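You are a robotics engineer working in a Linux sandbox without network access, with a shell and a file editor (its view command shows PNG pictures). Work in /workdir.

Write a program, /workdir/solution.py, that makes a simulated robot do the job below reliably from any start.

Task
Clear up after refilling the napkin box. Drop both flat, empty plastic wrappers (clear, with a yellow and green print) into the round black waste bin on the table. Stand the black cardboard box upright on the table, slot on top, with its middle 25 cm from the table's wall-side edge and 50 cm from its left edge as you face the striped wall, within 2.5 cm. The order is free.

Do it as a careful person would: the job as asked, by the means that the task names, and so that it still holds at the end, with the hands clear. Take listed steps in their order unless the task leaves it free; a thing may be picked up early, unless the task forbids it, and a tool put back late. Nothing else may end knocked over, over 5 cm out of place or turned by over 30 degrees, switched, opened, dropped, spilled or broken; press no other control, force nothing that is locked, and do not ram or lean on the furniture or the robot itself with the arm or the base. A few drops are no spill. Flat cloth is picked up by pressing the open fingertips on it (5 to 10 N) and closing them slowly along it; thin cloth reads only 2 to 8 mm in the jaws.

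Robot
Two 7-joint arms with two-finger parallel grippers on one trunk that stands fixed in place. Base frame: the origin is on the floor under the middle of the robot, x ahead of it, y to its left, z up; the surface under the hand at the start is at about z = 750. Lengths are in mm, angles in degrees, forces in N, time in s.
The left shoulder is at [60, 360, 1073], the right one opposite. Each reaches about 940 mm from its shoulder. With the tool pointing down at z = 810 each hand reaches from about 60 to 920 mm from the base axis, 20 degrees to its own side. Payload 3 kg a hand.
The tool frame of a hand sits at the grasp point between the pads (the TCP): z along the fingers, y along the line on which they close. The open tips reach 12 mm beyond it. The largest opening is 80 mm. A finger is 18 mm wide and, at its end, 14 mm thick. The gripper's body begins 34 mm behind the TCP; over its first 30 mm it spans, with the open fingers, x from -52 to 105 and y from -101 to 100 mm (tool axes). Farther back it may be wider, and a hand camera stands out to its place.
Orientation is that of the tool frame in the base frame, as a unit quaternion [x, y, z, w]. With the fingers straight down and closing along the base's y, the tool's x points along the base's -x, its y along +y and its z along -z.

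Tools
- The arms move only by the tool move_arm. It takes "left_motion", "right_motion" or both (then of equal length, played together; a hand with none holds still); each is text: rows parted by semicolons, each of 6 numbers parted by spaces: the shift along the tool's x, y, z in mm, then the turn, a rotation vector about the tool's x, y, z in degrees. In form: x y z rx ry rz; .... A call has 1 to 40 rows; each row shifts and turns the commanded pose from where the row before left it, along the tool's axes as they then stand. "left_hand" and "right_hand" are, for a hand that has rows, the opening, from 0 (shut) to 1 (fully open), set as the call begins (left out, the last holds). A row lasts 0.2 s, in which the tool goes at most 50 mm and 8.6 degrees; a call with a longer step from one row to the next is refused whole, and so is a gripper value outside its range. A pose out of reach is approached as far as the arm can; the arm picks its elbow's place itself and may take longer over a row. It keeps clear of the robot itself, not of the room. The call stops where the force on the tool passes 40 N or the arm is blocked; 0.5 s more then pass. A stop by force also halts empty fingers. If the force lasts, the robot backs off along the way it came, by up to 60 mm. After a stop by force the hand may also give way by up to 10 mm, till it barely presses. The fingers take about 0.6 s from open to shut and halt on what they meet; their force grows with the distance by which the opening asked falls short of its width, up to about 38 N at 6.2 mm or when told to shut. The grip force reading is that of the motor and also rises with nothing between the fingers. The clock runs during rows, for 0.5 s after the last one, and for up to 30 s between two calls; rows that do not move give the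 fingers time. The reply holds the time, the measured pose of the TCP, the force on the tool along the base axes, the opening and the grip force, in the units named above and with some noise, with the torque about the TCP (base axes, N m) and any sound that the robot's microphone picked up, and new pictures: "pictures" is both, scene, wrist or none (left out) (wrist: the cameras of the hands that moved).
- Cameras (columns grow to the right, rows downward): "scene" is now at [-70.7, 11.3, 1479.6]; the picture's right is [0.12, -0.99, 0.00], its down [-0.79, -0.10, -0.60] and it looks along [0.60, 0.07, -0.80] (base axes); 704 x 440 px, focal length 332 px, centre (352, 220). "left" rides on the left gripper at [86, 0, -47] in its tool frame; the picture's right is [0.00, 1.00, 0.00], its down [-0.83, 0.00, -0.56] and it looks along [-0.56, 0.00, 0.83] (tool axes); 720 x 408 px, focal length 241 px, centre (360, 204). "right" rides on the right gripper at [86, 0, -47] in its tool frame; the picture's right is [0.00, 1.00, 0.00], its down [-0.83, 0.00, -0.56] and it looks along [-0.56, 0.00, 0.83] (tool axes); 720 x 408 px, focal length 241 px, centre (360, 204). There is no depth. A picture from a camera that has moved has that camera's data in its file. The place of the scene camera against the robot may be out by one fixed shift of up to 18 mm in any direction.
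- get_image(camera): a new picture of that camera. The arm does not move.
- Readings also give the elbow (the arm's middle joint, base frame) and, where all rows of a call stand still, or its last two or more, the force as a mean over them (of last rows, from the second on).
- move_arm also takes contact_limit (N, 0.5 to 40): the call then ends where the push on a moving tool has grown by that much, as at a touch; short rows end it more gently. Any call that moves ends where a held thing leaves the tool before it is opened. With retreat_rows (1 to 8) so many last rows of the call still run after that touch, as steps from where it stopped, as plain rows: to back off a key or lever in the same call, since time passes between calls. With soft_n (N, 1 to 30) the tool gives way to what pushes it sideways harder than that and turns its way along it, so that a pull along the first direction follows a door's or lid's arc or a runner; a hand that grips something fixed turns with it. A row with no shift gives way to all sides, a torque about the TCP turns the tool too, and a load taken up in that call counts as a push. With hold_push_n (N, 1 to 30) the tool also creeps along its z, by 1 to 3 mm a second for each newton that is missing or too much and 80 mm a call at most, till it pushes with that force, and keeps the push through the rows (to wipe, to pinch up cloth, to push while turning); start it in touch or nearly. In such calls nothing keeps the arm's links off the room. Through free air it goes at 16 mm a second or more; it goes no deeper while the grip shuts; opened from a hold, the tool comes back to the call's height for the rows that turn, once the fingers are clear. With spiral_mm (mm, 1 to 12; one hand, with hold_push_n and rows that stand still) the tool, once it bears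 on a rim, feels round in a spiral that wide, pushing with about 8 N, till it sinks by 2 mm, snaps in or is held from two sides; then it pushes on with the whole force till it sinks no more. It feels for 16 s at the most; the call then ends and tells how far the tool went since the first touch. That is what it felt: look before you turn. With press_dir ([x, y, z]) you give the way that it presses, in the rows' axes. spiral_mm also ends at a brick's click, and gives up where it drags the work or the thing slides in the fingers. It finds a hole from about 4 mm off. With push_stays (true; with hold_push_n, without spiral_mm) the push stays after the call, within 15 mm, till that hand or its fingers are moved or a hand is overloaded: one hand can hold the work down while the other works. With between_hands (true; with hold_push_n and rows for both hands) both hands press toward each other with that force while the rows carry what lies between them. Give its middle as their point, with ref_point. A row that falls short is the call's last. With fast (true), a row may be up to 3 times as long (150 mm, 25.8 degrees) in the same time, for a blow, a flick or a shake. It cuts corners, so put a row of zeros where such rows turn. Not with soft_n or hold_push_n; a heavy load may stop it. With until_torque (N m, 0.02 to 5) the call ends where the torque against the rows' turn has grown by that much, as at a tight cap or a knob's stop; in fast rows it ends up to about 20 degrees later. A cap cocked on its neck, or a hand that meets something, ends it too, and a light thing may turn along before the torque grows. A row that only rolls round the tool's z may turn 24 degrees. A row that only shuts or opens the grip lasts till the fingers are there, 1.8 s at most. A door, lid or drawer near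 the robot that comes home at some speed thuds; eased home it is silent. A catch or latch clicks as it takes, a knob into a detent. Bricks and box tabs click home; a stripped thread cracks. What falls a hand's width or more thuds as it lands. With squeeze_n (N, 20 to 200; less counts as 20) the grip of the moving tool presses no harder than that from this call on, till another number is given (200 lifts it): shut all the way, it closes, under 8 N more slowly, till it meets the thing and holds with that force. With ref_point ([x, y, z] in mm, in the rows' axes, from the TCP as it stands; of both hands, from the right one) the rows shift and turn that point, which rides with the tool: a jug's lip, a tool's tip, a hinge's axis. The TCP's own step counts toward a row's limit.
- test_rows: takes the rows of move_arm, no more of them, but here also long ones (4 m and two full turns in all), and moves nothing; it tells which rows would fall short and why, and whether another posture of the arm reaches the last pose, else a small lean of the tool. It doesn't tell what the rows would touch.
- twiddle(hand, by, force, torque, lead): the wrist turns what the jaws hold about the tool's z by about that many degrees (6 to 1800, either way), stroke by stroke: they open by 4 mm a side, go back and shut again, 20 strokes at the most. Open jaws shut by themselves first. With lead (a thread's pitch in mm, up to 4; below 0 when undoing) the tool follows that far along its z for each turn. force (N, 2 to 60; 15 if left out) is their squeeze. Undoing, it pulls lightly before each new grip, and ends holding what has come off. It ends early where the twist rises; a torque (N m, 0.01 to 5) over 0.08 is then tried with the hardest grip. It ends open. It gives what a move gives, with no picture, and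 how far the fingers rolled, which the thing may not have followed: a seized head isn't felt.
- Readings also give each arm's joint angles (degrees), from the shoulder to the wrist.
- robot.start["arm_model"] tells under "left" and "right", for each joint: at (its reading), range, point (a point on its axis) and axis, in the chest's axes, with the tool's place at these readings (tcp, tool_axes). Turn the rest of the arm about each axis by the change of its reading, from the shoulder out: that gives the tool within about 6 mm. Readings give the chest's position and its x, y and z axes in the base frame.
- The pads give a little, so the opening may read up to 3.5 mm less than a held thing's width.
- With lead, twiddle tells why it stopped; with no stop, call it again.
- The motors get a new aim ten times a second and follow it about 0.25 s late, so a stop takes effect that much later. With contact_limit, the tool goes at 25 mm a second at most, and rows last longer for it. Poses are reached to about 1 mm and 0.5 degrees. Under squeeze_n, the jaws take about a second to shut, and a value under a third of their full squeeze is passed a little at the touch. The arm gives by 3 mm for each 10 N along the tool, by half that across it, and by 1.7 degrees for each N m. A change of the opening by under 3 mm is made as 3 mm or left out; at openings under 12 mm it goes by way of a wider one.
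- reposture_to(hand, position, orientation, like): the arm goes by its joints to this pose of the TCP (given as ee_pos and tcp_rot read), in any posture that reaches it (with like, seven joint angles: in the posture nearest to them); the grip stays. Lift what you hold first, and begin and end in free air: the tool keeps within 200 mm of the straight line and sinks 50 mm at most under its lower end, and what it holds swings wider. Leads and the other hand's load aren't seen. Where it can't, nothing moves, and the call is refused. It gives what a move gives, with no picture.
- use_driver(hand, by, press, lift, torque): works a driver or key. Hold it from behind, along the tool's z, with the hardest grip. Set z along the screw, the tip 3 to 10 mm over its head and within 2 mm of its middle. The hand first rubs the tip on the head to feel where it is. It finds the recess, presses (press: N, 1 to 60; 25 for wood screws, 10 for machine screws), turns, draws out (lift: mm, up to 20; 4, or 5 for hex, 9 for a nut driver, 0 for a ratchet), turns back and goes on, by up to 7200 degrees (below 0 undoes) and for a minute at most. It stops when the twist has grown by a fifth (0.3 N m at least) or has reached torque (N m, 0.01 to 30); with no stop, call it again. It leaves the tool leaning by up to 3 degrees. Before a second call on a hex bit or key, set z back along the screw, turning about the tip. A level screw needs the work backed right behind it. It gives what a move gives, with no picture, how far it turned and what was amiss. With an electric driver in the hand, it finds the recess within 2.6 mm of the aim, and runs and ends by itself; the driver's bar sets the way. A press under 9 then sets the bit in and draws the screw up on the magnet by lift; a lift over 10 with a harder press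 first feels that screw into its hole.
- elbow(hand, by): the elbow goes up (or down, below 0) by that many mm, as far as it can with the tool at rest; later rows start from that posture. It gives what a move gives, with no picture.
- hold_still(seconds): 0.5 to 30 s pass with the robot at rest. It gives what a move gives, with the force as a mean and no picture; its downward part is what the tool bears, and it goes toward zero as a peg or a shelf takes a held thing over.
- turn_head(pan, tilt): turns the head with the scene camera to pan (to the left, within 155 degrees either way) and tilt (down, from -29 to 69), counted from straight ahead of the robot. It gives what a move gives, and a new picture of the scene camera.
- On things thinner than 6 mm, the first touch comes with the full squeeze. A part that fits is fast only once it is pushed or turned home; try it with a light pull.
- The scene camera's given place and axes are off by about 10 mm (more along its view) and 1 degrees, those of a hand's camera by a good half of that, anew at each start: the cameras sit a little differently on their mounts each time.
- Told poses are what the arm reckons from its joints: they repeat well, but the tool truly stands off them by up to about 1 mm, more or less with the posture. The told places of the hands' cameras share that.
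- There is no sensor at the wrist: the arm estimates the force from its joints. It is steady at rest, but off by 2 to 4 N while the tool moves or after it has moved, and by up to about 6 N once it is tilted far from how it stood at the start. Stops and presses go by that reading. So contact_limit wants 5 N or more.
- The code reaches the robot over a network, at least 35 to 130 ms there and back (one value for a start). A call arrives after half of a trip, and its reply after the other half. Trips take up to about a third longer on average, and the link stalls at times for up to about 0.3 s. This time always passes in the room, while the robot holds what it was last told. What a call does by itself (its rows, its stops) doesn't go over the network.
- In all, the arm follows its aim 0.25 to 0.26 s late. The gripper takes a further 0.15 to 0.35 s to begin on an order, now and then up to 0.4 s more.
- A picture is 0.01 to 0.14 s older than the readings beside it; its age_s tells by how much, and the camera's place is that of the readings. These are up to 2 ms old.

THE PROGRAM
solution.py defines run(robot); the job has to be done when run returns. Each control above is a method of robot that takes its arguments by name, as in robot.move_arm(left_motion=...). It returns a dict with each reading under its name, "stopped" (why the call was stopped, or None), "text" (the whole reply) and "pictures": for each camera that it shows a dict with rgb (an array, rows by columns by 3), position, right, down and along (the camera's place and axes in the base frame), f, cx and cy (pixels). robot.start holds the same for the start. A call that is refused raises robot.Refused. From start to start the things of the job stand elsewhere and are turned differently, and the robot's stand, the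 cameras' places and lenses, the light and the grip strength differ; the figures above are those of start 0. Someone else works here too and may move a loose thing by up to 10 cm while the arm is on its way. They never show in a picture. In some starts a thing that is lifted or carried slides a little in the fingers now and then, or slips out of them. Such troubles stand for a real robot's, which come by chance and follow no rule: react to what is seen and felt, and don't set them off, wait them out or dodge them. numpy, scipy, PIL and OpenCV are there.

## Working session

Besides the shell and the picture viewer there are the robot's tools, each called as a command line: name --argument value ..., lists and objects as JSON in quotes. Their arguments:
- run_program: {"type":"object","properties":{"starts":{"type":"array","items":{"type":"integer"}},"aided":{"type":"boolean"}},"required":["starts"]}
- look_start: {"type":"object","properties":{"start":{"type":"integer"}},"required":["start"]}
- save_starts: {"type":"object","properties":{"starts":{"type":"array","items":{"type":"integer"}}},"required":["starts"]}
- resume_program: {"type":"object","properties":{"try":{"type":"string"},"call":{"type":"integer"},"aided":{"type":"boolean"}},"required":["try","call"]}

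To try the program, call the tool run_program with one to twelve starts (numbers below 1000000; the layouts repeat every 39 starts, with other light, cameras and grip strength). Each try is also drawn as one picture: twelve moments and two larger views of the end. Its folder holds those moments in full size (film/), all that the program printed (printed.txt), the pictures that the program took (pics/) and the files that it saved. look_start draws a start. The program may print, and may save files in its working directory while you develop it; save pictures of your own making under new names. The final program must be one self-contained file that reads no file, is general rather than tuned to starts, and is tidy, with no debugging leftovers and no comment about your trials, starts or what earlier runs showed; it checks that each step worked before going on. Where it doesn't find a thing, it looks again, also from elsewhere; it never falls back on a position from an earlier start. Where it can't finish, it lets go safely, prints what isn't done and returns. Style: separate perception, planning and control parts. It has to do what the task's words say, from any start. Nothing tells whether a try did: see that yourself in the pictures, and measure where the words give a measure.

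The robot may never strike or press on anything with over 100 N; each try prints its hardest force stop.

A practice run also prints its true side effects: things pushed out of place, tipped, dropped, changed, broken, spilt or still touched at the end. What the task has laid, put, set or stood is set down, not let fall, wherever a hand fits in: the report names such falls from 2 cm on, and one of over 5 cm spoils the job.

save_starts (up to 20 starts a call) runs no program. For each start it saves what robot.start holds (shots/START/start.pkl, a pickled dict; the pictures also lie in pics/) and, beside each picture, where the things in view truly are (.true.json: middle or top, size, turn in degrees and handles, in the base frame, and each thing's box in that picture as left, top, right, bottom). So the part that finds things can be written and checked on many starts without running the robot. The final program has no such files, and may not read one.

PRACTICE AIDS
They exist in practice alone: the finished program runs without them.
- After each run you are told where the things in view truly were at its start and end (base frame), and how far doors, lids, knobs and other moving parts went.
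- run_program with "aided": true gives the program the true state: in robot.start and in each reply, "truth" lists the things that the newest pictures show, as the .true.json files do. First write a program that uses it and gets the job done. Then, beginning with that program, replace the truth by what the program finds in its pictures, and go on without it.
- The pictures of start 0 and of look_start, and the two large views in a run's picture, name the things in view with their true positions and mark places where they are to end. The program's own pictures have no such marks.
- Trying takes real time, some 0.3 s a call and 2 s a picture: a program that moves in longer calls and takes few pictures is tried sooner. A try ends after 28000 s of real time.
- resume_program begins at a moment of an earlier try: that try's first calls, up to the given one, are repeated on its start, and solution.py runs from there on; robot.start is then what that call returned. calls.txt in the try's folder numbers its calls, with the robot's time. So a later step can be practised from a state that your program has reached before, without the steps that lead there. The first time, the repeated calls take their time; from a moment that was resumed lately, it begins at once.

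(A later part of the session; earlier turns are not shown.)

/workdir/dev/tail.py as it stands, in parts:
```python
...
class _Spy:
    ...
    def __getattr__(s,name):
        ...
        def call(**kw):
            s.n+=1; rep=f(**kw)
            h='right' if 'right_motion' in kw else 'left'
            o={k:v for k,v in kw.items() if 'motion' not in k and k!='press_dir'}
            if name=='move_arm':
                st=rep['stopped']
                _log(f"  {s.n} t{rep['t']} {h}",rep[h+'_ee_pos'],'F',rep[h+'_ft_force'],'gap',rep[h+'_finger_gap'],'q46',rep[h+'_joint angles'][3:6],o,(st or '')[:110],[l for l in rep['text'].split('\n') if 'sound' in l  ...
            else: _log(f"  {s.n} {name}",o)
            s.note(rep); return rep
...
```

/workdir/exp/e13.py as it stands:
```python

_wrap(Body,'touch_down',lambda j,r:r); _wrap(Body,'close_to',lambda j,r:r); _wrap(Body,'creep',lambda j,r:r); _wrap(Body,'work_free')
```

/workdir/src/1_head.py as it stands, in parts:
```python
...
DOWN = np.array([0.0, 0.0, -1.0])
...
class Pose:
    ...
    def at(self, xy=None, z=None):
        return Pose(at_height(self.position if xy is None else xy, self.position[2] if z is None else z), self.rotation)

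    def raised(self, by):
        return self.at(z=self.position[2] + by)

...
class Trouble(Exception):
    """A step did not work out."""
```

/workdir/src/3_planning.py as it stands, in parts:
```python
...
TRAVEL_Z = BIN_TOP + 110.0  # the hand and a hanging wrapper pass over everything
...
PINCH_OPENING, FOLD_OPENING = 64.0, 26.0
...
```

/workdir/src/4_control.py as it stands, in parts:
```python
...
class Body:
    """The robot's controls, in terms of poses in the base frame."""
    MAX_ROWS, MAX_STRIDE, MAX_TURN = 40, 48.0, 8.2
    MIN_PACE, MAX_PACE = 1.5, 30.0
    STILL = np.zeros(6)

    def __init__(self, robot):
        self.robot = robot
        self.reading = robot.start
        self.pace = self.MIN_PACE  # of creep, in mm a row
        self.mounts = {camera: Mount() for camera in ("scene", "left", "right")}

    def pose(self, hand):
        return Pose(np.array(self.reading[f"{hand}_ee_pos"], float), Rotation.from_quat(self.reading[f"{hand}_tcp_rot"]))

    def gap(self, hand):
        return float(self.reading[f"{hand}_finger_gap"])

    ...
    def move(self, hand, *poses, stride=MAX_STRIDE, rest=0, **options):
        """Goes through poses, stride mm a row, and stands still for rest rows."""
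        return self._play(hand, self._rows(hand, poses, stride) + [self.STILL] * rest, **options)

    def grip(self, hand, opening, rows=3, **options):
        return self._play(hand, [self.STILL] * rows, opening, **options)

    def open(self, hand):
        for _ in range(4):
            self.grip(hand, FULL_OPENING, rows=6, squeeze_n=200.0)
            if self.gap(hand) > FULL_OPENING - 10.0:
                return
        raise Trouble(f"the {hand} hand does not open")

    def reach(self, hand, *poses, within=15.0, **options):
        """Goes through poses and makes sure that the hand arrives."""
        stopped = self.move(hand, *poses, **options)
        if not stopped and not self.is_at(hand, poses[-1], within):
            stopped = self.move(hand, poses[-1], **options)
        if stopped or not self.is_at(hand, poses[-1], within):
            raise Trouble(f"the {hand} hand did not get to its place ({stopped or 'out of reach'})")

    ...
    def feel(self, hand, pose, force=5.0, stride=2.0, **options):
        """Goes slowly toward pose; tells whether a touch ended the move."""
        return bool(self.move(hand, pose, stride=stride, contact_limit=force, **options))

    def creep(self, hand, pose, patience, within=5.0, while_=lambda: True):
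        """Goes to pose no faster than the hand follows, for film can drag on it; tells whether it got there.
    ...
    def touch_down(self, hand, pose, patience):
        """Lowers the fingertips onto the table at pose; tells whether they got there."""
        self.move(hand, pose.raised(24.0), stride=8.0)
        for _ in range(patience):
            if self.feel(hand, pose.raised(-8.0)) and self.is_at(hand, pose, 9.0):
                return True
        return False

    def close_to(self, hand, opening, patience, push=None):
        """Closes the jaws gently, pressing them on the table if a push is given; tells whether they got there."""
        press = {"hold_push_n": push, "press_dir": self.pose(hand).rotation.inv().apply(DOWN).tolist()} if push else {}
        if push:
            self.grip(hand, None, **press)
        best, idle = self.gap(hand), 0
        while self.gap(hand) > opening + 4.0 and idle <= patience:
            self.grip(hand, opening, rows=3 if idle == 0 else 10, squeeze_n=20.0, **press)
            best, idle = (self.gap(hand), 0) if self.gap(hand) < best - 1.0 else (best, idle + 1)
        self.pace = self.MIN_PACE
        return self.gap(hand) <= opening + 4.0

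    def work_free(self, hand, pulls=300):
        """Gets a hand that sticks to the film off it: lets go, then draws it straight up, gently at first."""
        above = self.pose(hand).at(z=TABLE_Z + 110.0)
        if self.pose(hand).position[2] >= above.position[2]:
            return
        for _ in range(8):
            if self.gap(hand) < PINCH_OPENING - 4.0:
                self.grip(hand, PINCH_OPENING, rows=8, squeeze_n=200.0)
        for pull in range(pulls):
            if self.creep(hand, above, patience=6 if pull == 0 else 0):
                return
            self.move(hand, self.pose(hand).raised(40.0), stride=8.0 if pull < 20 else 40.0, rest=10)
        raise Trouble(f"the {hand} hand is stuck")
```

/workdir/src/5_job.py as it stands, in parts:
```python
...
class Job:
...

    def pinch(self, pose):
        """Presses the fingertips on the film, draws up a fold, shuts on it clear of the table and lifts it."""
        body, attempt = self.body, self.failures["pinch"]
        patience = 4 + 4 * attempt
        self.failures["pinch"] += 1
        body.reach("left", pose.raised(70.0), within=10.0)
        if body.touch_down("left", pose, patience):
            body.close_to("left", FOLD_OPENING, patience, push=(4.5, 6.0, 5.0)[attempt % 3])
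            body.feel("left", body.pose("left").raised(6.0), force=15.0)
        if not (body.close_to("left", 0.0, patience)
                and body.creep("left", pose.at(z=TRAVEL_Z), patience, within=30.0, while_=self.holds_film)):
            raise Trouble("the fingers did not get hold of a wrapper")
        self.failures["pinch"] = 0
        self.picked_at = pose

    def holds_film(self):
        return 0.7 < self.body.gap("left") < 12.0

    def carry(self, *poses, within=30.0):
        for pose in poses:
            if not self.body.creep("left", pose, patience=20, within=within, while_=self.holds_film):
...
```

resume_program --try "036_start1028" --call 24

```text
start 1028: the program ran to its end; ended at 77 s after 23 calls; force stops 0; side effects: spare wrapper is still touched; picture: runs/045_start1028/film.png
truly, at the start (base frame, mm): spare 12-napkin pack wrapper middle [361.0, 479.0, 753.0]; waste bin middle [509.0, -54.0, 883.0], turned -160.0 degrees; 36-napkin pack wrapper middle [591.0, 490.0, 759.0]; slotted cardboard box middle [497.0, 282.0, 791.0], turned 0.0 degrees; table top [700.0, 121.0, 750.0], turned -90.0 degrees; tuck tab middle [415.0, 282.0, 829.0], turned to 3.1 degrees (shut 0.0, open 80.0)
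truly, at the end (base frame, mm): spare 12-napkin pack wrapper middle [368.0, 489.0, 837.0]; waste bin middle [509.0, -54.0, 883.0], turned -160.0 degrees; 36-napkin pack wrapper middle [575.0, 497.0, 760.0]; slotted cardboard box middle [497.0, 282.0, 791.0], turned 0.0 degrees; table top [700.0, 121.0, 750.0], turned -90.0 degrees; tuck tab middle [415.0, 282.0, 829.0], turned to 3.1 degrees (shut 0.0, open 80.0); box end flap middle [407.0, 282.0, 792.0], turned to 0.0 degrees (shut 0.0, open 90.0)
truly, parts that move: tuck tab turns from 0 (shut) to 80 (open) degrees: 3.1 at the start, 3.1 to 3.1 on the way, 3.1 at the end; box end flap turns from 0 (shut) to 90 (open) degrees: 0 at the start, 0 to 0 on the way, 0 at the end
75:0.2/3 70:0.4/3 68:0.3/3 63:0.1/5 58:0.0/9 54:0.1/9 51:0.4/5 46:0.0/10 43:0.3/6 38:0.5/9 35:0.3/5 30:0.0/11 27:0.4/6 26:0.0/8 
rose 5.4
22:0.0/2 17:0.0/4 12:0.0/5 
lift 7.6/4 11.7/3 20.9/3 60.3/8 gap 1.9
```

resume_program --try "032_start1017" --call 21

```text
start 1017: the program ran to its end; ended at 78 s after 19 calls; force stops 0; side effects: spare wrapper is still touched; picture: runs/046_start1017/film.png
truly, at the start (base frame, mm): spare 12-napkin pack wrapper middle [361.0, 479.0, 753.0]; waste bin middle [479.0, -210.0, 883.0], turned 86.0 degrees; 36-napkin pack wrapper middle [591.0, 490.0, 759.0]; slotted cardboard box middle [560.0, 219.0, 791.0], turned 0.0 degrees; table top [700.0, 121.0, 750.0], turned -90.0 degrees
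truly, at the end (base frame, mm): spare 12-napkin pack wrapper middle [358.0, 476.0, 832.0]; waste bin middle [479.0, -210.0, 883.0], turned 86.0 degrees; 36-napkin pack wrapper middle [588.0, 493.0, 765.0]; slotted cardboard box middle [560.0, 219.0, 791.0], turned 0.0 degrees; table top [700.0, 121.0, 750.0], turned -90.0 degrees; box end flap middle [470.0, 219.0, 792.0], turned to 0.0 degrees (shut 0.0, open 90.0)
truly, parts that move: box end flap turns from 0 (shut) to 90 (open) degrees: 0 at the start, 0 to 0 on the way, 0 at the end
62:0.1/10 58:0.0/9 54:0.0/10 49:0.1/9 44:0.7/21 41:0.6/8 38:0.0/8 34:0.1/9 30:0.1/9 26:0.0/10 
rose 3.7
22:0.1/11 18:0.1/5 14:0.1/4 
lift 7.7/4 12.2/4 19.5/3 60.1/7 gap 1.7
```

resume_program --try "024_start103" --call 34

```text
start 103: the program ran to its end; ended at 87 s after 17 calls; force stops 0; side effects: spare wrapper is still touched; picture: runs/047_start103/film.png
truly, at the start (base frame, mm): spare 12-napkin pack wrapper middle [411.0, 479.0, 753.0]; waste bin middle [531.0, -49.0, 883.0], turned -15.0 degrees; 36-napkin pack wrapper middle [641.0, 490.0, 759.0]; slotted cardboard box middle [590.0, 228.0, 791.0], turned 0.0 degrees; table top [750.0, 120.0, 750.0], turned -90.0 degrees
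truly, at the end (base frame, mm): spare 12-napkin pack wrapper middle [419.0, 471.0, 836.0]; waste bin middle [531.0, -49.0, 883.0], turned -15.0 degrees; 36-napkin pack wrapper middle [641.0, 490.0, 759.0]; slotted cardboard box middle [770.0, 249.0, 791.0], turned 0.0 degrees; table top [750.0, 120.0, 750.0], turned -90.0 degrees; box end flap middle [680.0, 249.0, 792.0], turned to -0.0 degrees (shut 0.0, open 90.0)
truly, parts that move: tuck tab turns from 0 (shut) to 80 (open) degrees: 3.1 at the start, 3.1 to 3.1 on the way, 3.1 at the end; box end flap turns from 0 (shut) to 90 (open) degrees: 0 at the start, 0 to 0 on the way, -0 at the end
51:0.5/4 47:0.9/5 43:0.4/6 39:0.4/6 35:0.2/7 32:0.8/4 26:0.2/4 26:0.1/5 
rose 4.2
21:0.1/4 17:0.0/3 14:0.1/3 
lift 8.0/4 11.9/4 20.4/4 60.1/7 gap 1.7
```

resume_program --try "024_start103" --call 83

```text
start 103: the program ran to its end; ended at 176 s after 17 calls; force stops 0; side effects: napkin wrapper is still touched; picture: runs/048_start103/film.png
truly, at the start (base frame, mm): spare 12-napkin pack wrapper middle [411.0, 479.0, 753.0]; waste bin middle [531.0, -49.0, 883.0], turned -15.0 degrees; 36-napkin pack wrapper middle [641.0, 490.0, 759.0]; slotted cardboard box middle [590.0, 228.0, 791.0], turned 0.0 degrees; table top [750.0, 120.0, 750.0], turned -90.0 degrees
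truly, at the end (base frame, mm): spare 12-napkin pack wrapper middle [524.0, -51.0, 775.0]; waste bin middle [531.0, -49.0, 883.0], turned -15.0 degrees; 36-napkin pack wrapper middle [647.0, 497.0, 840.0]; slotted cardboard box middle [770.0, 249.0, 791.0], turned 0.0 degrees; table top [750.0, 120.0, 750.0], turned -90.0 degrees; box end flap middle [680.0, 249.0, 792.0], turned to -0.0 degrees (shut 0.0, open 90.0); paper napkin middle [931.0, 633.0, 769.0], its own corners [[855.0, 559.0, 768.0], [1005.0, 557.0, 768.0], [1006.0, 707.0, 768.0], [856.0, 709.0, 769.0]], 100% lying open; paper napkin middle [930.0, 632.0, 765.0], its own corners [[855.0, 558.0, 765.0], [1005.0, 557.0, 765.0], [1005.0, 707.0, 765.0], [855.0, 708.0, 765.0]], 100% lying open
truly, parts that move: tuck tab turns from 0 (shut) to 80 (open) degrees: 3.1 at the start, 3.1 to 3.1 on the way, 3.1 at the end; box end flap turns from 0 (shut) to 90 (open) degrees: 0 at the start, 0 to 0 on the way, -0 at the end
51:0.1/11 47:0.7/11 43:0.2/8 39:0.0/9 35:0.0/9 31:0.2/8 27:0.2/8 25:0.0/13 
rose 3.6
21:0.0/6 16:0.3/4 13:0.0/3 
lift 7.2/5 12.4/5 19.3/6 60.5/13 gap 1.8
```

resume_program --try "028_start1009" --call 46

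```text
start 1009: the program ran to its end; ended at 131 s after 17 calls; force stops 0; side effects: none; picture: runs/049_start1009/film.png
truly, at the start (base frame, mm): spare 12-napkin pack wrapper middle [411.0, 429.0, 753.0]; waste bin middle [607.0, -191.0, 883.0], turned 174.0 degrees; 36-napkin pack wrapper middle [641.0, 440.0, 759.0]; slotted cardboard box middle [385.0, 223.0, 791.0], turned 0.0 degrees; table top [750.0, 70.0, 750.0], turned -90.0 degrees
truly, at the end (base frame, mm): spare 12-napkin pack wrapper middle [413.0, 430.0, 753.0]; waste bin middle [607.0, -191.0, 883.0], turned 174.0 degrees; 36-napkin pack wrapper middle [632.0, 434.0, 763.0]; slotted cardboard box middle [385.0, 223.0, 791.0], turned 0.0 degrees; table top [750.0, 70.0, 750.0], turned -90.0 degrees; box end flap middle [295.0, 223.0, 792.0], turned to 0.0 degrees (shut 0.0, open 90.0)
truly, parts that move: box end flap turns from 0 (shut) to 90 (open) degrees: 0 at the start, 0 to 0 on the way, 0 at the end
52:0.1/5 47:0.1/6 44:0.0/8 39:0.1/8 35:0.0/10 32:0.1/11 27:0.1/8! 22:0.0/6! 
rose 5.8
22:0.0/4 18:0.0/1 14:0.0/2 
lift 8.1/2 11.4/2 20.0/1 59.5/2 gap 0.0
```

resume_program --try "037_start1009" --call 36

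```text
start 1009: the program ran to its end; ended at 103 s after 20 calls; force stops 0; side effects: spare wrapper is still touched; picture: runs/050_start1009/film.png
truly, at the start (base frame, mm): spare 12-napkin pack wrapper middle [411.0, 429.0, 753.0]; waste bin middle [607.0, -191.0, 883.0], turned 174.0 degrees; 36-napkin pack wrapper middle [641.0, 440.0, 759.0]; slotted cardboard box middle [385.0, 223.0, 791.0], turned 0.0 degrees; table top [750.0, 70.0, 750.0], turned -90.0 degrees
truly, at the end (base frame, mm): spare 12-napkin pack wrapper middle [414.0, 433.0, 837.0]; waste bin middle [607.0, -191.0, 883.0], turned 174.0 degrees; 36-napkin pack wrapper middle [641.0, 440.0, 759.0]; slotted cardboard box middle [770.0, 198.0, 791.0], turned 0.0 degrees; table top [750.0, 70.0, 750.0], turned -90.0 degrees; box end flap middle [679.0, 199.0, 792.0], turned to -0.0 degrees (shut 0.0, open 90.0)
truly, parts that move: box end flap turns from 0 (shut) to 90 (open) degrees: 0 at the start, 0 to 0 on the way, -0 at the end
60:0.1/9 56:0.1/13 52:0.2/10 47:0.1/12 44:0.1/13 39:0.0/10 35:0.1/12 32:0.1/11 28:0.1/12 24:0.1/8 
rose 5.5
23:0.0/3 19:0.0/4 16:0.1/6 12:0.0/3 
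lift 8.1/5 11.5/5 20.3/4 60.0/8 gap 1.9
```

```bash
cd /workdir && cp -r src /tmp/src_v2 && python3 - <<'EOF'
import re
p='src/4_control.py'; s=open(p).read()
a=s.index('    def close_to('); b=s.index('    def work_free(')
s=s[:a]+'''    def close_to(self, hand, opening, resistance, push=None):
        """Closes the jaws in small steps, pressing them on the table if a push is given; tells whether they got there.

        They stop on meeting more than resistance: film that jams instead of folding must not be forced."""
        press = {"hold_push_n": push, "press_dir": self.pose(hand).rotation.inv().apply(DOWN).tolist()} if push else {}
        if push:
            self.grip(hand, None, **press)
        for asked in np.arange(self.gap(hand) - self.CLOSING_STEP, opening - self.CLOSING_STEP / 2, -self.CLOSING_STEP):
            self.grip(hand, asked, rows=1, squeeze_n=self.LIGHT_SQUEEZE, **press)
            if self.reading[f"{hand}_grasp_force"] > resistance:
                return False
        return True

    def shut(self, hand):
        for _ in range(4):
            self.grip(hand, 0.0, squeeze_n=self.LIGHT_SQUEEZE)
            if self.gap(hand) < 4.0:
                return

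'''+s[b:]
s=s.replace('''    MIN_PACE, MAX_PACE = 1.5, 30.0
''','''    MIN_PACE, MAX_PACE = 1.5, 30.0
    CLOSING_STEP, LIGHT_SQUEEZE, FULL_SQUEEZE = 4.0, 20.0, 200.0
''')
s=s.replace('squeeze_n=200.0','squeeze_n=self.FULL_SQUEEZE')
s=s.replace('''        self.move(hand, pose.raised(24.0), stride=8.0)
        for _ in range(patience):''','''        self.pace = self.MIN_PACE
        self.move(hand, pose.raised(24.0), stride=8.0)
        for _ in range(patience):''')
open(p,'w').write(s)
p='src/5_job.py'; s=open(p).read()
a=s.index('    def pinch('); b=s.index('    def holds_film(')
s=s[:a]+'''    def pinch(self, pose):
        """Presses the fingertips on the film, draws up a fold, shuts on it clear of the table and lifts it."""
        body, attempt = self.body, self.failures["pinch"]
        patience, resistance, push = 4 + 4 * attempt, 4.0 + 2.0 * attempt, (4.5, 6.0, 5.0)[attempt % 3]
        self.failures["pinch"] += 1
        body.reach("left", pose.raised(70.0), within=10.0)
        if not body.touch_down("left", pose, patience):
            raise Trouble("the fingertips did not get down on a wrapper")
        if not body.close_to("left", FOLD_OPENING, resistance, push):
            raise Trouble("a wrapper did not fold between the fingers")
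        body.feel("left", body.pose("left").raised(6.0), force=15.0)
        if not body.close_to("left", FOLD_OPENING / 2, 2.0 * resistance):
            raise Trouble("the fold of a wrapper did not give")
        body.shut("left")
        if not body.creep("left", pose.at(z=TRAVEL_Z), patience, within=30.0, while_=self.holds_film):
            raise Trouble("the fingers did not get hold of a wrapper")
        self.failures["pinch"] = 0
        self.picked_at = pose

'''+s[b:]
open(p,'w').write(s)
EOF
sed -i "s/'gap',rep\[h+'_finger_gap'\],/'gap',rep[h+'_finger_gap'],'G',rep[h+'_grasp_force'],/" dev/tail.py
dev/build.sh exp/e13.py
```

```text
(no output)
```

run_program --starts '[115,118,119,120,121,122,123,124,125,126,127,128]'

```text
start 115: the program ran to its end; ended at 976 s after 500 calls; force stops 4, the hardest at 40 N; side effects: none; picture: runs/051_start115/film.png
truly, at the start (base frame, mm): spare 12-napkin pack wrapper middle [361.0, 379.0, 753.0]; waste bin middle [499.0, -183.0, 883.0], turned -30.0 degrees; 36-napkin pack wrapper middle [591.0, 390.0, 759.0]; slotted cardboard box middle [348.0, 139.0, 791.0], turned 0.0 degrees; table top [700.0, 20.0, 750.0], turned -90.0 degrees
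truly, at the end (base frame, mm): spare 12-napkin pack wrapper middle [362.0, 377.0, 754.0]; waste bin middle [499.0, -183.0, 883.0], turned -30.0 degrees; slotted cardboard box middle [718.0, 149.0, 791.0], turned 0.0 degrees; table top [700.0, 20.0, 750.0], turned -90.0 degrees
truly, parts that move: box end flap turns from 0 (shut) to 90 (open) degrees: 0 at the start, 0 to 0 on the way, -0 at the end; front dust flap turns from 0 (shut) to 120 (open) degrees: 1.5 at the start, 1.5 to 1.5 on the way, 1.5 at the end; tuck tab turns from 0 (shut) to 80 (open) degrees: 3.1 at the start, 3.1 to 3.1 on the way, 3.1 at the end
Trouble (wrapper near [400. 400.]): a wrapper did not fold between the fingers
Trouble (wrapper near [400. 400.]): the fingertips did not get down on a wrapper
Trouble (wrapper near [600. 400.]): a wrapper did not fold between the fingers
Trouble (wrapper near [600. 400.]): a wrapper did not fold between the fingers
Trouble (wrapper near [400. 400.]): the fingertips did not get down on a wrapper
Trouble (wrapper near [400. 400.]): the fingertips did not get down on a wrapper
Trouble (wrapper near [600. 400.]): the fingers did not get hold of a wrapper
Trouble (wrapper near [400. 400.]): the fingertips did not get down on a wrapper
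Trouble (wrapper near [400. 400.]): the fingertips did not get down on a wrapper
Trouble (wrapper near [400. 400.]): the fingertips did not get down on a wrapper
Trouble (wrapper near [400. 400.]): the fingertips did not get down on a wrapper
Trouble (wrapper near [400. 400.]): the fingertips did not get down on a wrapper
Trouble (wrapper near [400. 400.]): a wrapper did not fold between the fingers
Trouble (wrapper near [400. 400.]): a wrapper did not fold between the fingers
Not done: not both wrappers are known to be in the bin

start 118: the program ran to its end; ended at 236 s after 120 calls; force stops 0; side effects: none; picture: runs/051_start118/film.png
truly, at the start (base frame, mm): spare 12-napkin pack wrapper middle [411.0, 429.0, 753.0]; waste bin middle [496.0, -213.0, 883.0], turned 92.0 degrees; 36-napkin pack wrapper middle [641.0, 440.0, 759.0]; slotted cardboard box middle [540.0, 58.0, 791.0], turned 0.0 degrees; table top [750.0, 71.0, 750.0], turned -90.0 degrees
truly, at the end (base frame, mm): waste bin middle [496.0, -213.0, 883.0], turned 92.0 degrees; 36-napkin pack wrapper middle [515.0, -201.0, 812.0]; slotted cardboard box middle [771.0, 199.0, 791.0], turned -2.0 degrees; table top [750.0, 71.0, 750.0], turned -90.0 degrees
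truly, parts that move: box end flap turns from 0 (shut) to 90 (open) degrees: 0 at the start, 0 to 0 on the way, -0 at the end; front dust flap turns from 0 (shut) to 120 (open) degrees: 1.5 at the start, 1.5 to 1.5 on the way, 1.5 at the end
Done.

start 119: the program ran to its end; ended at 463 s after 274 calls; force stops 0; side effects: none; picture: runs/051_start119/film.png
truly, at the start (base frame, mm): spare 12-napkin pack wrapper middle [361.0, 379.0, 753.0]; waste bin middle [446.0, -225.0, 883.0], turned 123.0 degrees; 36-napkin pack wrapper middle [591.0, 390.0, 759.0]; slotted cardboard box middle [382.0, 59.0, 791.0], turned 0.0 degrees; table top [700.0, 20.0, 750.0], turned -90.0 degrees
truly, at the end (base frame, mm): spare 12-napkin pack wrapper middle [454.0, -228.0, 807.0]; waste bin middle [446.0, -225.0, 883.0], turned 123.0 degrees; 36-napkin pack wrapper middle [471.0, -203.0, 790.0]; slotted cardboard box middle [718.0, 149.0, 791.0], turned 0.0 degrees; table top [700.0, 20.0, 750.0], turned -90.0 degrees
truly, parts that move: box end flap turns from 0 (shut) to 90 (open) degrees: 0 at the start, 0 to 0 on the way, -0 at the end; front dust flap turns from 0 (shut) to 120 (open) degrees: 1.5 at the start, 1.5 to 1.5 on the way, 1.5 at the end; tuck tab turns from 0 (shut) to 80 (open) degrees: 3.1 at the start, 3.1 to 3.1 on the way, 3.1 at the end
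Trouble (wrapper near [400. 400.]): the fingers did not get hold of a wrapper
Trouble (wrapper near [400. 400.]): the fingers did not get hold of a wrapper
Trouble (wrapper near [600. 400.]): the fingers did not get hold of a wrapper
Trouble (wrapper near [400. 400.]): the fingers did not get hold of a wrapper
Trouble (wrapper near [400. 400.]): the fingers did not get hold of a wrapper
Done.

start 120: the program ran to its end; ended at 1023 s after 564 calls; force stops 2, the hardest at 40 N; side effects: none; picture: runs/051_start120/film.png
truly, at the start (base frame, mm): spare 12-napkin pack wrapper middle [361.0, 479.0, 753.0]; waste bin middle [479.0, -210.0, 883.0], turned 86.0 degrees; 36-napkin pack wrapper middle [591.0, 490.0, 759.0]; slotted cardboard box middle [560.0, 219.0, 791.0], turned 0.0 degrees; table top [700.0, 121.0, 750.0], turned -90.0 degrees
truly, at the end (base frame, mm): spare 12-napkin pack wrapper middle [366.0, 473.0, 757.0]; waste bin middle [479.0, -210.0, 883.0], turned 86.0 degrees; 36-napkin pack wrapper middle [595.0, 489.0, 759.0]; slotted cardboard box middle [720.0, 248.0, 791.0], turned 0.0 degrees; table top [700.0, 121.0, 750.0], turned -90.0 degrees; box end flap middle [630.0, 248.0, 792.0], turned to -0.0 degrees (shut 0.0, open 90.0)
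truly, parts that move: box end flap turns from 0 (shut) to 90 (open) degrees: 0 at the start, 0 to 0 on the way, -0 at the end; front dust flap turns from 0 (shut) to 120 (open) degrees: 1.5 at the start, 1.5 to 1.5 on the way, 1.5 at the end; tuck tab turns from 0 (shut) to 80 (open) degrees: 3.1 at the start, 3.1 to 3.1 on the way, 3.1 at the end
Trouble (wrapper near [400. 500.]): a wrapper did not fold between the fingers
Trouble (wrapper near [400. 500.]): the fingertips did not get down on a wrapper
Trouble (wrapper near [600. 500.]): a wrapper did not fold between the fingers
Trouble (wrapper near [600. 500.]): a wrapper did not fold between the fingers
Trouble (wrapper near [400. 500.]): a wrapper did not fold between the fingers
Trouble (wrapper near [400. 500.]): the fingertips did not get down on a wrapper
Trouble (wrapper near [600. 500.]): a wrapper did not fold between the fingers
Trouble (wrapper near [600. 500.]): a wrapper did not fold between the fingers
Trouble (wrapper near [400. 500.]): the fingertips did not get down on a wrapper
Trouble (wrapper near [400. 500.]): the fingers did not get hold of a wrapper
Trouble (wrapper near [600. 500.]): the fingers did not get hold of a wrapper
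Trouble (wrapper near [600. 500.]): the fingers did not get hold of a wrapper
Trouble (wrapper near [400. 500.]): the fingertips did not get down on a wrapper
Trouble (wrapper near [400. 500.]): the fingers did not get hold of a wrapper
Trouble (wrapper near [600. 500.]): the fingers did not get hold of a wrapper
Not done: not both wrappers are known to be in the bin

start 121: the program ran to its end; ended at 333 s after 183 calls; force stops 1, the hardest at 63 N; side effects: none; picture: runs/051_start121/film.png
truly, at the start (base frame, mm): spare 12-napkin pack wrapper middle [361.0, 379.0, 753.0]; waste bin middle [552.0, -215.0, 883.0], turned -38.0 degrees; 36-napkin pack wrapper middle [591.0, 390.0, 759.0]; slotted cardboard box middle [367.0, 127.0, 791.0], turned 0.0 degrees; table top [700.0, 21.0, 750.0], turned -90.0 degrees
truly, at the end (base frame, mm): waste bin middle [552.0, -215.0, 883.0], turned -38.0 degrees; 36-napkin pack wrapper middle [558.0, -225.0, 816.0]; slotted cardboard box middle [719.0, 148.0, 791.0], turned 0.0 degrees; table top [700.0, 21.0, 750.0], turned -90.0 degrees
truly, parts that move: box end flap turns from 0 (shut) to 90 (open) degrees: 0 at the start, 0 to 0 on the way, -0 at the end; front dust flap turns from 0 (shut) to 120 (open) degrees: 1.5 at the start, 1.5 to 1.5 on the way, 1.5 at the end; tuck tab turns from 0 (shut) to 80 (open) degrees: 3.1 at the start, 3.1 to 3.1 on the way, 3.1 at the end
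Trouble (wrapper near [600. 400.]): a wrapper did not fold between the fingers
Trouble (wrapper near [600. 400.]): the fingertips did not get down on a wrapper
Done.

start 122: the program ran to its end; ended at 252 s after 150 calls; force stops 0; side effects: none; picture: runs/051_start122/film.png
truly, at the start (base frame, mm): spare 12-napkin pack wrapper middle [361.0, 429.0, 753.0]; waste bin middle [508.0, -261.0, 883.0], turned -90.0 degrees; 36-napkin pack wrapper middle [591.0, 440.0, 759.0]; slotted cardboard box middle [308.0, -58.0, 791.0], turned 0.0 degrees; table top [700.0, 70.0, 750.0], turned -90.0 degrees
truly, at the end (base frame, mm): waste bin middle [508.0, -261.0, 883.0], turned -90.0 degrees; slotted cardboard box middle [720.0, 199.0, 791.0], turned 0.0 degrees; table top [700.0, 70.0, 750.0], turned -90.0 degrees; tuck tab middle [638.0, 199.0, 829.0], turned to 3.1 degrees (shut 0.0, open 80.0)
truly, parts that move: box end flap turns from 0 (shut) to 90 (open) degrees: 0 at the start, 0 to 0 on the way, -0 at the end; front dust flap turns from 0 (shut) to 120 (open) degrees: 1.5 at the start, 1.5 to 1.5 on the way, 1.5 at the end; tuck tab turns from 0 (shut) to 80 (open) degrees: 3.1 at the start, 3.1 to 3.1 on the way, 3.1 at the end
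Trouble (wrapper near [400. 400.]): the fingers did not get hold of a wrapper
Done.

start 123: the program ran to its end; ended at 1100 s after 551 calls; force stops 5, the hardest at 40 N; side effects: none; picture: runs/051_start123/film.png
truly, at the start (base frame, mm): spare 12-napkin pack wrapper middle [361.0, 479.0, 753.0]; waste bin middle [454.0, -130.0, 883.0], turned 171.0 degrees; 36-napkin pack wrapper middle [591.0, 490.0, 759.0]; slotted cardboard box middle [427.0, 107.0, 791.0], turned 0.0 degrees; table top [700.0, 121.0, 750.0], turned -90.0 degrees
truly, at the end (base frame, mm): spare 12-napkin pack wrapper middle [363.0, 478.0, 753.0]; waste bin middle [454.0, -130.0, 883.0], turned 171.0 degrees; 36-napkin pack wrapper middle [456.0, -120.0, 809.0]; slotted cardboard box middle [721.0, 249.0, 791.0], turned 0.0 degrees; table top [700.0, 121.0, 750.0], turned -90.0 degrees
truly, parts that move: box end flap turns from 0 (shut) to 90 (open) degrees: 0 at the start, 0 to 0 on the way, -0 at the end; front dust flap turns from 0 (shut) to 120 (open) degrees: 1.5 at the start, 1.5 to 1.5 on the way, 1.5 at the end; tuck tab turns from 0 (shut) to 80 (open) degrees: 3.1 at the start, 3.1 to 3.1 on the way, 3.1 at the end
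Trouble (wrapper near [400. 500.]): a wrapper did not fold between the fingers
Trouble (wrapper near [400. 500.]): a wrapper did not fold between the fingers
Trouble (wrapper near [600. 500.]): a wrapper did not fold between the fingers
Trouble (wrapper near [400. 500.]): the fingertips did not get down on a wrapper
Trouble (wrapper near [400. 500.]): the fingertips did not get down on a wrapper
Trouble (wrapper near [400. 500.]): the fingertips did not get down on a wrapper
Trouble (wrapper near [400. 500.]): the fingertips did not get down on a wrapper
Trouble (wrapper near [400. 500.]): the fingertips did not get down on a wrapper
Trouble (wrapper near [400. 500.]): a wrapper did not fold between the fingers
Trouble (wrapper near [400. 500.]): a wrapper did not fold between the fingers
Trouble (wrapper near [400. 500.]): the fingertips did not get down on a wrapper
Trouble (wrapper near [400. 500.]): the fingers did not get hold of a wrapper
Trouble (wrapper near [400. 500.]): the fingers did not get hold of a wrapper
Trouble (wrapper near [400. 500.]): the fingers did not get hold of a wrapper
Not done: not both wrappers are known to be in the bin

start 124: the program ran to its end; ended at 236 s after 141 calls; force stops 0; side effects: none; picture: runs/051_start124/film.png
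truly, at the start (base frame, mm): spare 12-napkin pack wrapper middle [361.0, 429.0, 753.0]; waste bin middle [370.0, -220.0, 883.0], turned -90.0 degrees; 36-napkin pack wrapper middle [591.0, 440.0, 759.0]; slotted cardboard box middle [413.0, 146.0, 791.0], turned 0.0 degrees; table top [700.0, 71.0, 750.0], turned -90.0 degrees
truly, at the end (base frame, mm): waste bin middle [370.0, -220.0, 883.0], turned -90.0 degrees; 36-napkin pack wrapper middle [356.0, -215.0, 820.0]; slotted cardboard box middle [721.0, 197.0, 791.0], turned -3.0 degrees; table top [700.0, 71.0, 750.0], turned -90.0 degrees
truly, parts that move: box end flap turns from 0 (shut) to 90 (open) degrees: 0 at the start, 0 to 0 on the way, -0 at the end
Trouble (wrapper near [400. 400.]): a wrapper did not fold between the fingers
Done.

start 125: the program ran to its end; ended at 219 s after 134 calls; force stops 0; side effects: none; picture: runs/051_start125/film.png
truly, at the start (base frame, mm): spare 12-napkin pack wrapper middle [361.0, 379.0, 753.0]; waste bin middle [595.0, -230.0, 883.0], turned 43.0 degrees; 36-napkin pack wrapper middle [591.0, 390.0, 759.0]; slotted cardboard box middle [306.0, 197.0, 791.0], turned 0.0 degrees; table top [700.0, 21.0, 750.0], turned -90.0 degrees
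truly, at the end (base frame, mm): waste bin middle [595.0, -230.0, 883.0], turned 43.0 degrees; 36-napkin pack wrapper middle [596.0, -224.0, 810.0]; slotted cardboard box middle [720.0, 148.0, 791.0], turned 0.0 degrees; table top [700.0, 21.0, 750.0], turned -90.0 degrees
truly, parts that move: box end flap turns from 0 (shut) to 90 (open) degrees: 0 at the start, 0 to 0 on the way, -0 at the end
Done.

start 126: the program ran to its end; ended at 186 s after 119 calls; force stops 0; side effects: none; picture: runs/051_start126/film.png
truly, at the start (base frame, mm): spare 12-napkin pack wrapper middle [411.0, 479.0, 753.0]; waste bin middle [667.0, -192.0, 883.0], turned -73.0 degrees; 36-napkin pack wrapper middle [641.0, 490.0, 759.0]; slotted cardboard box middle [709.0, 49.0, 791.0], turned 0.0 degrees; table top [750.0, 121.0, 750.0], turned -90.0 degrees
truly, at the end (base frame, mm): waste bin middle [667.0, -192.0, 883.0], turned -73.0 degrees; slotted cardboard box middle [769.0, 251.0, 791.0], turned 0.0 degrees; table top [750.0, 121.0, 750.0], turned -90.0 degrees
truly, parts that move: box end flap turns from 0 (shut) to 90 (open) degrees: 0 at the start, 0 to 0 on the way, -0 at the end; tuck tab turns from 0 (shut) to 80 (open) degrees: 3.1 at the start, 3.1 to 3.1 on the way, 3.1 at the end
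Done.

start 127: the program ran to its end; ended at 200 s after 118 calls; force stops 0; side effects: none; picture: runs/051_start127/film.png
truly, at the start (base frame, mm): spare 12-napkin pack wrapper middle [361.0, 429.0, 753.0]; waste bin middle [461.0, -224.0, 883.0], turned -91.0 degrees; 36-napkin pack wrapper middle [591.0, 440.0, 759.0]; slotted cardboard box middle [420.0, 35.0, 791.0], turned 0.0 degrees; table top [700.0, 70.0, 750.0], turned -90.0 degrees
truly, at the end (base frame, mm): waste bin middle [461.0, -224.0, 883.0], turned -91.0 degrees; 36-napkin pack wrapper middle [454.0, -219.0, 804.0]; slotted cardboard box middle [724.0, 201.0, 791.0], turned -1.0 degrees; table top [700.0, 70.0, 750.0], turned -90.0 degrees
truly, parts that move: box end flap turns from 0 (shut) to 90 (open) degrees: 0 at the start, 0 to 0 on the way, -0 at the end; front dust flap turns from 0 (shut) to 120 (open) degrees: 1.5 at the start, 1.5 to 1.5 on the way, 1.5 at the end; tuck tab turns from 0 (shut) to 80 (open) degrees: 3.1 at the start, 3.1 to 3.1 on the way, 3.1 at the end
Done.

start 128: the program ran to its end; ended at 227 s after 140 calls; force stops 0; side effects: none; picture: runs/051_start128/film.png
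truly, at the start (base frame, mm): spare 12-napkin pack wrapper middle [361.0, 429.0, 753.0]; waste bin middle [464.0, -210.0, 883.0], turned 173.0 degrees; 36-napkin pack wrapper middle [591.0, 440.0, 759.0]; slotted cardboard box middle [501.0, 15.0, 791.0], turned 0.0 degrees; table top [700.0, 70.0, 750.0], turned -90.0 degrees
truly, at the end (base frame, mm): waste bin middle [464.0, -210.0, 883.0], turned 173.0 degrees; slotted cardboard box middle [720.0, 200.0, 791.0], turned 0.0 degrees; table top [700.0, 70.0, 750.0], turned -90.0 degrees
truly, parts that move: tuck tab turns from 0 (shut) to 80 (open) degrees: 3.1 at the start, 3.1 to 3.1 on the way, 3.1 at the end; box end flap turns from 0 (shut) to 90 (open) degrees: 0 at the start, 0 to 0 on the way, -0 at the end; front dust flap turns from 0 (shut) to 120 (open) degrees: 1.5 at the start, 1.5 to 1.5 on the way, 1.5 at the end
Trouble (wrapper near [400. 400.]): a wrapper did not fold between the fingers
Done.
```

```bash
cd /workdir; cat > dev/plog.py <<'EOF'
import re,sys
for run in sys.argv[1:]:
    print('==',run); inside=False; line=''
    for l in open(f'runs/{run}/log.txt'):
        if l.startswith('> pinch'): inside=True; line=''
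        if l.startswith('> survey') or l.startswith('< pinch'):
            if inside: print(line+(' OK' if l.startswith('<') else ''))
            inside=False
        if not inside: continue
        m=re.match(r"\s+(\d+) t([\d.]+) left \[(.*?)\] F \[(.*?)\] gap ([\d.]+) (?:G ([\d.-]+))?.*?(\{.*\})(.*)",l)
        if l.startswith('> ') and not l.startswith('> pinch'): line+=' |'+l[2]+' '
        if l.startswith('! pinch'): line+=' FAIL '
        if m:
            n,t,p,F,g,G,o,st=m.groups(); p=[float(v) for v in p.split(',')]; F=[float(v) for v in F.split(',')]
            s='B' if 'blocked' in st else 'L' if 'left the' in st else 'T' if 'changed' in st else '!!' if 'limit' in st else ''
            if not line: line=f'@{n} [{p[0]:.0f},{p[1]:.0f}]'
            elif 'left_hand' in o: line+=f'{float(g):.0f}'+(f'({G})' if G and float(G)>1.5 else '')+s+' '
            else: line+=f'z{p[2]:.1f}'+(f'F{F[2]:.0f}' if 'hold_push' in o else '')+s+' '
EOF
python3 dev/plog.py 051_start120 051_start119 | cut -c1-330
```

```text
== 051_start120
@31 [369,474] |t z786.8 z766.3T  |c z765.9F17 59 55 51 48 44 40 36 35(12.6)  FAIL  |w 64  |c z770.8 z776.0 z781.9 z800.9 z810.0 z828.3 z860.1 z1125.4 
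@59 [360,454] |t z789.5 z783.1B z781.2B z779.2B z777.5B z774.4B z772.6B z771.7 z771.0B  FAIL  |w  |c z778.4 z784.9 z791.2 z796.3!! z800.5 z809.9 z827.2 z859.9 z1125.8 
@85 [608,489] |t z786.1 z763.6T  |c z763.2F7 61(7.4) 61(17.9)  FAIL  |w  |c z764.0L z773.0 z791.2 z827.6 z859.2 z1124.8 
@104 [638,491] |t z785.2 z765.3 z763.6T  |c z763.8F2 59 55L 51 47 44 40L 37(3.5) 36(17.7)  FAIL  |w 64  |c z769.3 z787.9 z823.3 z860.1 z1125.3 
@130 [356,478] |t z786.1 z769.4 z766.2B z766.1T z766.0T z765.8T z766.2T z766.2T z766.2T z765.8T  |c z765.7F4 63(14.4)  FAIL  |w  |c z766.8L z775.9 z783.7 z801.3 z838.2 z859.1 z1125.6 
@157 [360,455] |t z784.9 z771.1 z770.2B z769.6T z769.0 z768.4B z768.1T z767.7 z767.4B z767.1 z767.0T z767.1T z767.4T z767.4T z766.8T z766.3T z766.4T z766.3T z766.2T z766.3T z766.3T z766.0T z766.1T z766.3T z766.3T  FAIL  |w  |c z774.6 z783.2 z800.8 z836.7 z859.8 z1125.0 
@196 [614,488] |t z784.4 z763.5T  |c z763.5F3 61(7.1) 59(12.8) 55(15.1) 54(18.4)  FAIL  |w 63  |c z774.1 z791.5 z827.1 z859.9 z1124.9 
@217 [640,491] |t z785.3 z763.6T  |c z763.5F7 62(10.9) 59(16.1) 57(18.3)  FAIL  |w 63  |c z773.4 z791.4 z826.3 z859.5 z1125.4 
@237 [358,480] |t z786.4 z774.2 z774.0B z773.7T z773.5 z773.3B z773.2T z772.6T z772.3T z772.2T z771.9 z771.9B z771.7 z771.7B z771.5T z771.4T z771.2T z771.2T z771.1T z771.1T z770.8T z770.6T z770.5T z770.4T z770.4T z770.3T z770.2T z770.1T z770.0T z770.0T z769.8T z769.6T z769.6T z769.6T z769.6T z769.6T z769.5T  FAIL  |w  |c z771.4 
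@291 [360,454] |t z785.4 z769.4 z767.5B z766.8T z766.3T z766.2T z765.9T z766.1T z766.1T z766.2T z766.2T z766.0T z766.1T  |c z766.0F4 63(15.0) 63(18.9) 63(18.6) 63(17.5) 63(17.3) 62(17.3) 62(18.6) 62(19.4) 62(18.0) 61(17.9) z767.8  |c 50 45 42 40(6.1) 37(11.5) 35(18.0) 31(31.2) 28(18.9) 28(17.9) 27(18.9) 26(18.4) 26(18.2) 26(17.0
@344 [612,489] |t z786.1 z763.4T  |c z763.3F7 60(3.5) 58(11.2) 55(17.2) 54(17.0) 53(18.1) 51(15.8) 50(18.5) 49(18.5) 47(19.1) z763.6  |c 40(8.9) 39(17.9) 37(16.9) 35(17.2) 34(18.2) 32(16.4) 31(17.5) 30(16.8) 30(18.4) 29(16.5) 29(18.4)  |c  FAIL  |w 64  |c z776.2 z794.4 z829.9 z860.3 z1125.6 
@382 [641,486] |t z786.7 z764.7T  |c z764.2F2 62(10.7) 59(15.1) 58(17.2) 57(17.7) 56(17.9) 55(18.0) 54(18.4) 54(17.3) 53(18.5) 53(18.6) z763.9  |c 51(17.3) 50(18.2) 50(18.3) 50(18.7) 49(17.9) 49(18.7) 49(17.3) 48(16.7) 48(19.3) 48(18.9) 48(18.0) 48(17.5) 48(17.4) 47(19.3)  |c  FAIL  |w 64  |c z779.5 z788.9 z806.7 z843.2 z859.4 z
@425 [358,478] |t z785.4 z766.7T z766.7T z766.6T z766.4T z766.5T z766.2T z766.3T z766.2T z766.1T z766.2T z766.1T z766.2T z766.1T z766.1T z766.0T z766.0T z766.0T z766.0T z766.0T z766.0T z766.0T z765.9T z766.0T z765.9T z766.0T z766.0T z765.9T z765.9T z765.9T z765.9T z765.9T z765.9T z765.9T z766.0T z765.9T z765.9T z765.9T z766.0T z
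@491 [361,454] |t z786.2 z767.0 z766.5T  |c z766.5F4 63(14.8) 63(17.8) 62(18.0) 62(17.5) 62(18.7) 61(17.4) 60(18.4) 60(16.9) 59(17.3) 59(17.4) z768.2  |c 49(8.6) 46(12.4) 42(13.7) 37(10.5) 36(18.1) 34(16.3) 31(17.8) 30(18.5) 28(18.3) 26(16.6) 23(17.6) 20(16.6) 19(17.0)  |c  FAIL  |w 64  |c z778.2 z796.5 z832.1 z859.9 z1125.2 
== 051_start119
@31 [375,377] |t z786.5 z765.9T  |c z765.8F2 61 55 50 47 42 39 34 31 26 z770.9  |c 22 18 14 0(3.9)  |c  FAIL  |w 64  |c z780.3 z798.1 z834.7 z859.6 z1125.3 
@62 [373,354] |t z785.1 z766.2T  |c z766.1F7 61 54 51 46 43 39 35 31 27 z771.4  |c 23 19 15 0  |c  FAIL  |w 64  |c z780.8 z798.0 z833.9 z860.9 z1124.6 
@93 [605,391] |t z785.7 z763.3T  |c z763.3F3 58 55 50 46 44 38 36 30 28 z768.7  |c 24 20 16 12 0(10.4)  |c  FAIL  |w 64  |c z778.0 z796.0 z832.0 z859.3 z1124.9 
@125 [634,389] |t z785.6 z763.1T  |c z763.1F6 58 56 50 47 42 39 34 30 26 z768.1  |c 22 19 14 2(23.2)  |c z777.6 z796.0 z831.9 z903.9 z1047.2 z1125.7  OK
@170 [364,370] |t z785.4 z766.3T  |c z766.1F7 58 55 49 46 44 38 34 31 27 z771.1  |c 23 19 15 0  |c  FAIL  |w 64  |c z780.3 z798.8 z834.7 z859.9 z1125.2 
@201 [374,359] |t z785.1 z766.0T  |c z765.9F6 58 55 50 47 42 38 34 31 27 z771.6  |c 23 20 15 0  |c  FAIL  |w 64  |c z780.4 z798.3 z834.4 z860.6 z1124.8 
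@232 [360,358] |t z785.3 z766.2T  |c z766.1F6 58 55 50 46 42 39 35 31 27 z771.3  |c 24 18 14 2(22.7)  |c z780.5 z798.4 z834.4 z906.2 z1050.6 z1125.4  OK
```

```bash
cd /workdir && python3 dev/plog.py 051_start115 051_start123 | cut -c1-230 | grep -v '^@[2-5][0-9][0-9]'; python3 dev/plog.py 051_start118 051_start121 051_start122 051_start124 051_start125 051_start126 051_start127 051_start128 | cut -c1-230 | sed 's/|c z7[0-9.]* z[0-9. z]* OK/OK/'
```

```text
== 051_start115
@31 [384,381] |t z785.6 z765.9T  |c z765.8F4 59 55 51 51(10.0)  FAIL  |w 63  |c z770.6 z776.0 z779.4!! z781.7 z790.4 z808.7 z844.3 z859.8 z1125.7 
@56 [372,352] |t z785.6 z776.1 z769.5B z768.8 z768.5B z768.2 z768.2B z768.0 z768.1B  FAIL  |w  |c z771.5 z780.0 z801.0 z810.5 z828.1 z859.7 z1125.1 
@80 [605,390] |t z785.0 z763.6T  |c z763.5F6 59 56(4.6) 50(23.6)L  FAIL  |w 64  |c z765.1 z767.0 z770.7 z777.0 z817.8 z826.2 z845.3 z859.4 z1124.5 
@104 [638,391] |t z785.7 z771.8 z765.3B  |c z765.2F2 55(12.6)L  FAIL  |w 64  |c z767.3 z778.7 z789.0 z807.8 z842.9 z860.3 z1125.6 
@125 [357,383] |t z785.7 z774.6 z770.0B z768.7 z768.5B z768.3 z768.2B z768.0 z767.8B z767.6 z767.5B z767.2 z767.1B z767.1T z767.0T z766.9T z766.9T z766.8T z766.8T z766.7T z766.6T  FAIL  |w  |c z769.6 z785.9 z791.2 z800.3 z817.8 z8
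@162 [375,353] |t z786.4 z769.1 z767.9B z767.4 z767.3B z767.3T z767.2 z767.0B z767.0T z766.9T z766.8T z766.9T z766.7 z766.6T z766.2T z766.7T z766.7T z766.3T z766.2T z766.1T z766.1T z766.1T z766.0T z766.1T z766.1T  FAIL  |w  |c z77
== 051_start123
@31 [365,478] |t z786.1 z766.5T  |c z766.3F6 58 58(7.7)  FAIL  |w 64  |c z772.4 z790.5 z826.5 z859.9 z1124.7 
@52 [406,441] |t z786.1 z766.5 z766.1T  |c z765.9F6 62(11.1)  FAIL  |w  |c z766.8L z776.9 z785.4 z803.3 z839.6 z859.7 z1125.8 
@72 [605,494] |t z785.1 z764.1T  |c z764.0F4 57 54 50L 40(6.4)L 42(22.7)L  FAIL  |w 64  |c z775.2 z790.2 z799.6 z817.5 z853.5 z860.6 z1124.6 
@96 [640,496] |t z782.9 z764.3T  |c z764.1F5 58 54 50 46 42 38 34 31 26 z768.4  |c 24 17 14 2(17.2)  |c z778.1 z795.5 z831.6 z903.8 z1048.1 z1124.9  OK
@141 [367,476] |t z785.7 z769.2 z766.9B z766.6 z766.4B  FAIL  |w  |c z773.1 z791.6 z800.8 z818.4 z854.2 z859.3 z1124.8 
@161 [366,451] |t z785.4 z772.5T z767.0 z766.6T z766.4T z766.5T z766.5T z766.4T z766.4T  FAIL  |w  |c z771.6 z777.7 z791.8 z800.5 z818.5 z854.5 z859.9 z1124.8 
@188 [360,468] |t z786.6 z769.3 z766.6T z766.5T z766.3 z766.2T z766.1T z766.1T z766.0T z766.0T z766.0T z766.0T z766.2T  FAIL  |w  |c z766.5 z769.1 z773.6B z777.7 z783.5 z792.2 z809.7 z845.4 z860.0 z1125.6 
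== 051_start118
@31 [420,428] |t z785.7 z765.3T  |c z765.2F5 60 56 52 48 44 40 36 32 28 24 z770.3  |c 20 16 12 2(22.3)  OK
@77 [645,442] |t z785.9 z763.9T  |c z763.4F5 60 56 52 48 44 40 36 30 28 24 z766.9  |c 19 16 12 2(22.5)  OK
== 051_start121
@33 [362,382] |t z785.3 z766.6T  |c z766.4F3 59 55 51 47 43 39 36 32 28 z770.4  |c 23 18 14 11 2(19.5)  OK
@79 [593,390] |t z785.4 z763.8T  |c z763.5F4 59 56 53(7.2)  FAIL  |w 60  |c z763.6 z763.8 z764.9B z766.3 z768.0 z770.5 z773.3B z774.5 z775.8 z779.2 z808.3 z818.5 z835.9 z860.2 z1125.8 
@109 [621,394] |t z786.5 z778.1B z775.6 z769.1B z767.3 z766.9B z766.7 z766.4B z766.2  FAIL  |w  |c z765.1 z765.3 z767.1 z769.7 z773.5B z775.2 z779.3 z800.8 z810.1 z827.2 z860.4 z1123.9 
@138 [608,395] |t z786.0 z775.1 z768.5T z766.6 z763.5!!  |c z763.5F6 58 55 50 47 42 38 34 30 26 z768.5  |c 22 18 13 2(19.7)  OK
== 051_start122
@31 [367,426] |t z785.8 z765.8T  |c z765.7F6 58 54 51 47 42 38 34 22L 26 z770.1  |c 22 19 14 0(3.6)  |c  FAIL  |w 64  |c z778.9 z797.7 z832.9 z860.5 z1124.8 
@62 [359,403] |t z786.2 z765.9T  |c z765.8F8 58 55 50 47 44 38 36 30 26 z771.1  |c 22 19 14 10 2(25.7)  OK
@108 [592,441] |t z786.0 z763.5T  |c z763.3F5 58 55 51 47 43 39 34 32 27 z767.1  |c 24 18 12 2(26.1)  OK
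== 051_start124
@31 [365,428] |t z785.6 z766.2T  |c z765.9F6 59 55 55(6.4)  FAIL  |w 64  |c z773.0 z783.1 z800.7 z837.1 z860.0 z1125.1 
@52 [369,401] |t z785.4 z766.3T  |c z766.2F6 59 55 52 47 43 40 36 31 28 z769.9  |c 23 18 14 11 2(2.4)  OK
@98 [592,441] |t z785.7 z763.5T  |c z763.4F4 59 55 51 47 43 39 35 30 28 z766.9  |c 24 18 15 11 2(20.3)  OK
== 051_start125
@47 [365,379] |t z785.7 z766.4T  |c z766.2F4 59 54 51 46 43 39 35 31 27 z771.4  |c 23 18 14 2(18.8)  OK
@92 [593,391] |t z785.0 z763.4T  |c z763.2F6 59 55 50 47 42 39 34 30 26 z766.7  |c 21 16 13 2(19.1)  OK
== 051_start126
@31 [412,476] |t z786.0 z764.3T  |c z764.1F4 59 55 51 47 43 38 36 30 28 z767.8  |c 22 18 14 10 2(20.2)  OK
@77 [642,495] |t z785.9 z763.0T  |c z762.9F5 59 55 51 47 43 39 34 32 27 z767.9  |c 22 18 14 2(20.1)  OK
== 051_start127
@31 [368,396] |t z786.0 z766.4T  |c z766.2F6 59 55 51 46 43 39 35 31 27 z769.4  |c 23 18 14 2(7.7)  OK
@76 [594,443] |t z786.0 z763.9T  |c z763.9F6 59 55 52 47 43 39 36 31 27 z767.4  |c 22 18 14 2(20.3)  OK
== 051_start128
@31 [367,427] |t z786.0 z765.8T  |c z765.8F5 59 55 51 46 45(6.3)  FAIL  |w 64  |c z773.8 z790.9 z827.4 z859.6 z1125.6 
@53 [367,403] |t z785.0 z766.1T  |c z766.0F6 59 55 51 47 42 39 35 30 27 z771.6  |c 22 19 14 2(21.0)  OK
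@98 [590,441] |t z785.4 z763.4T  |c z763.3F4 59 54 50 46 42 39 35 30 27 z767.6  |c 23 18 14 2(21.6)  OK
```

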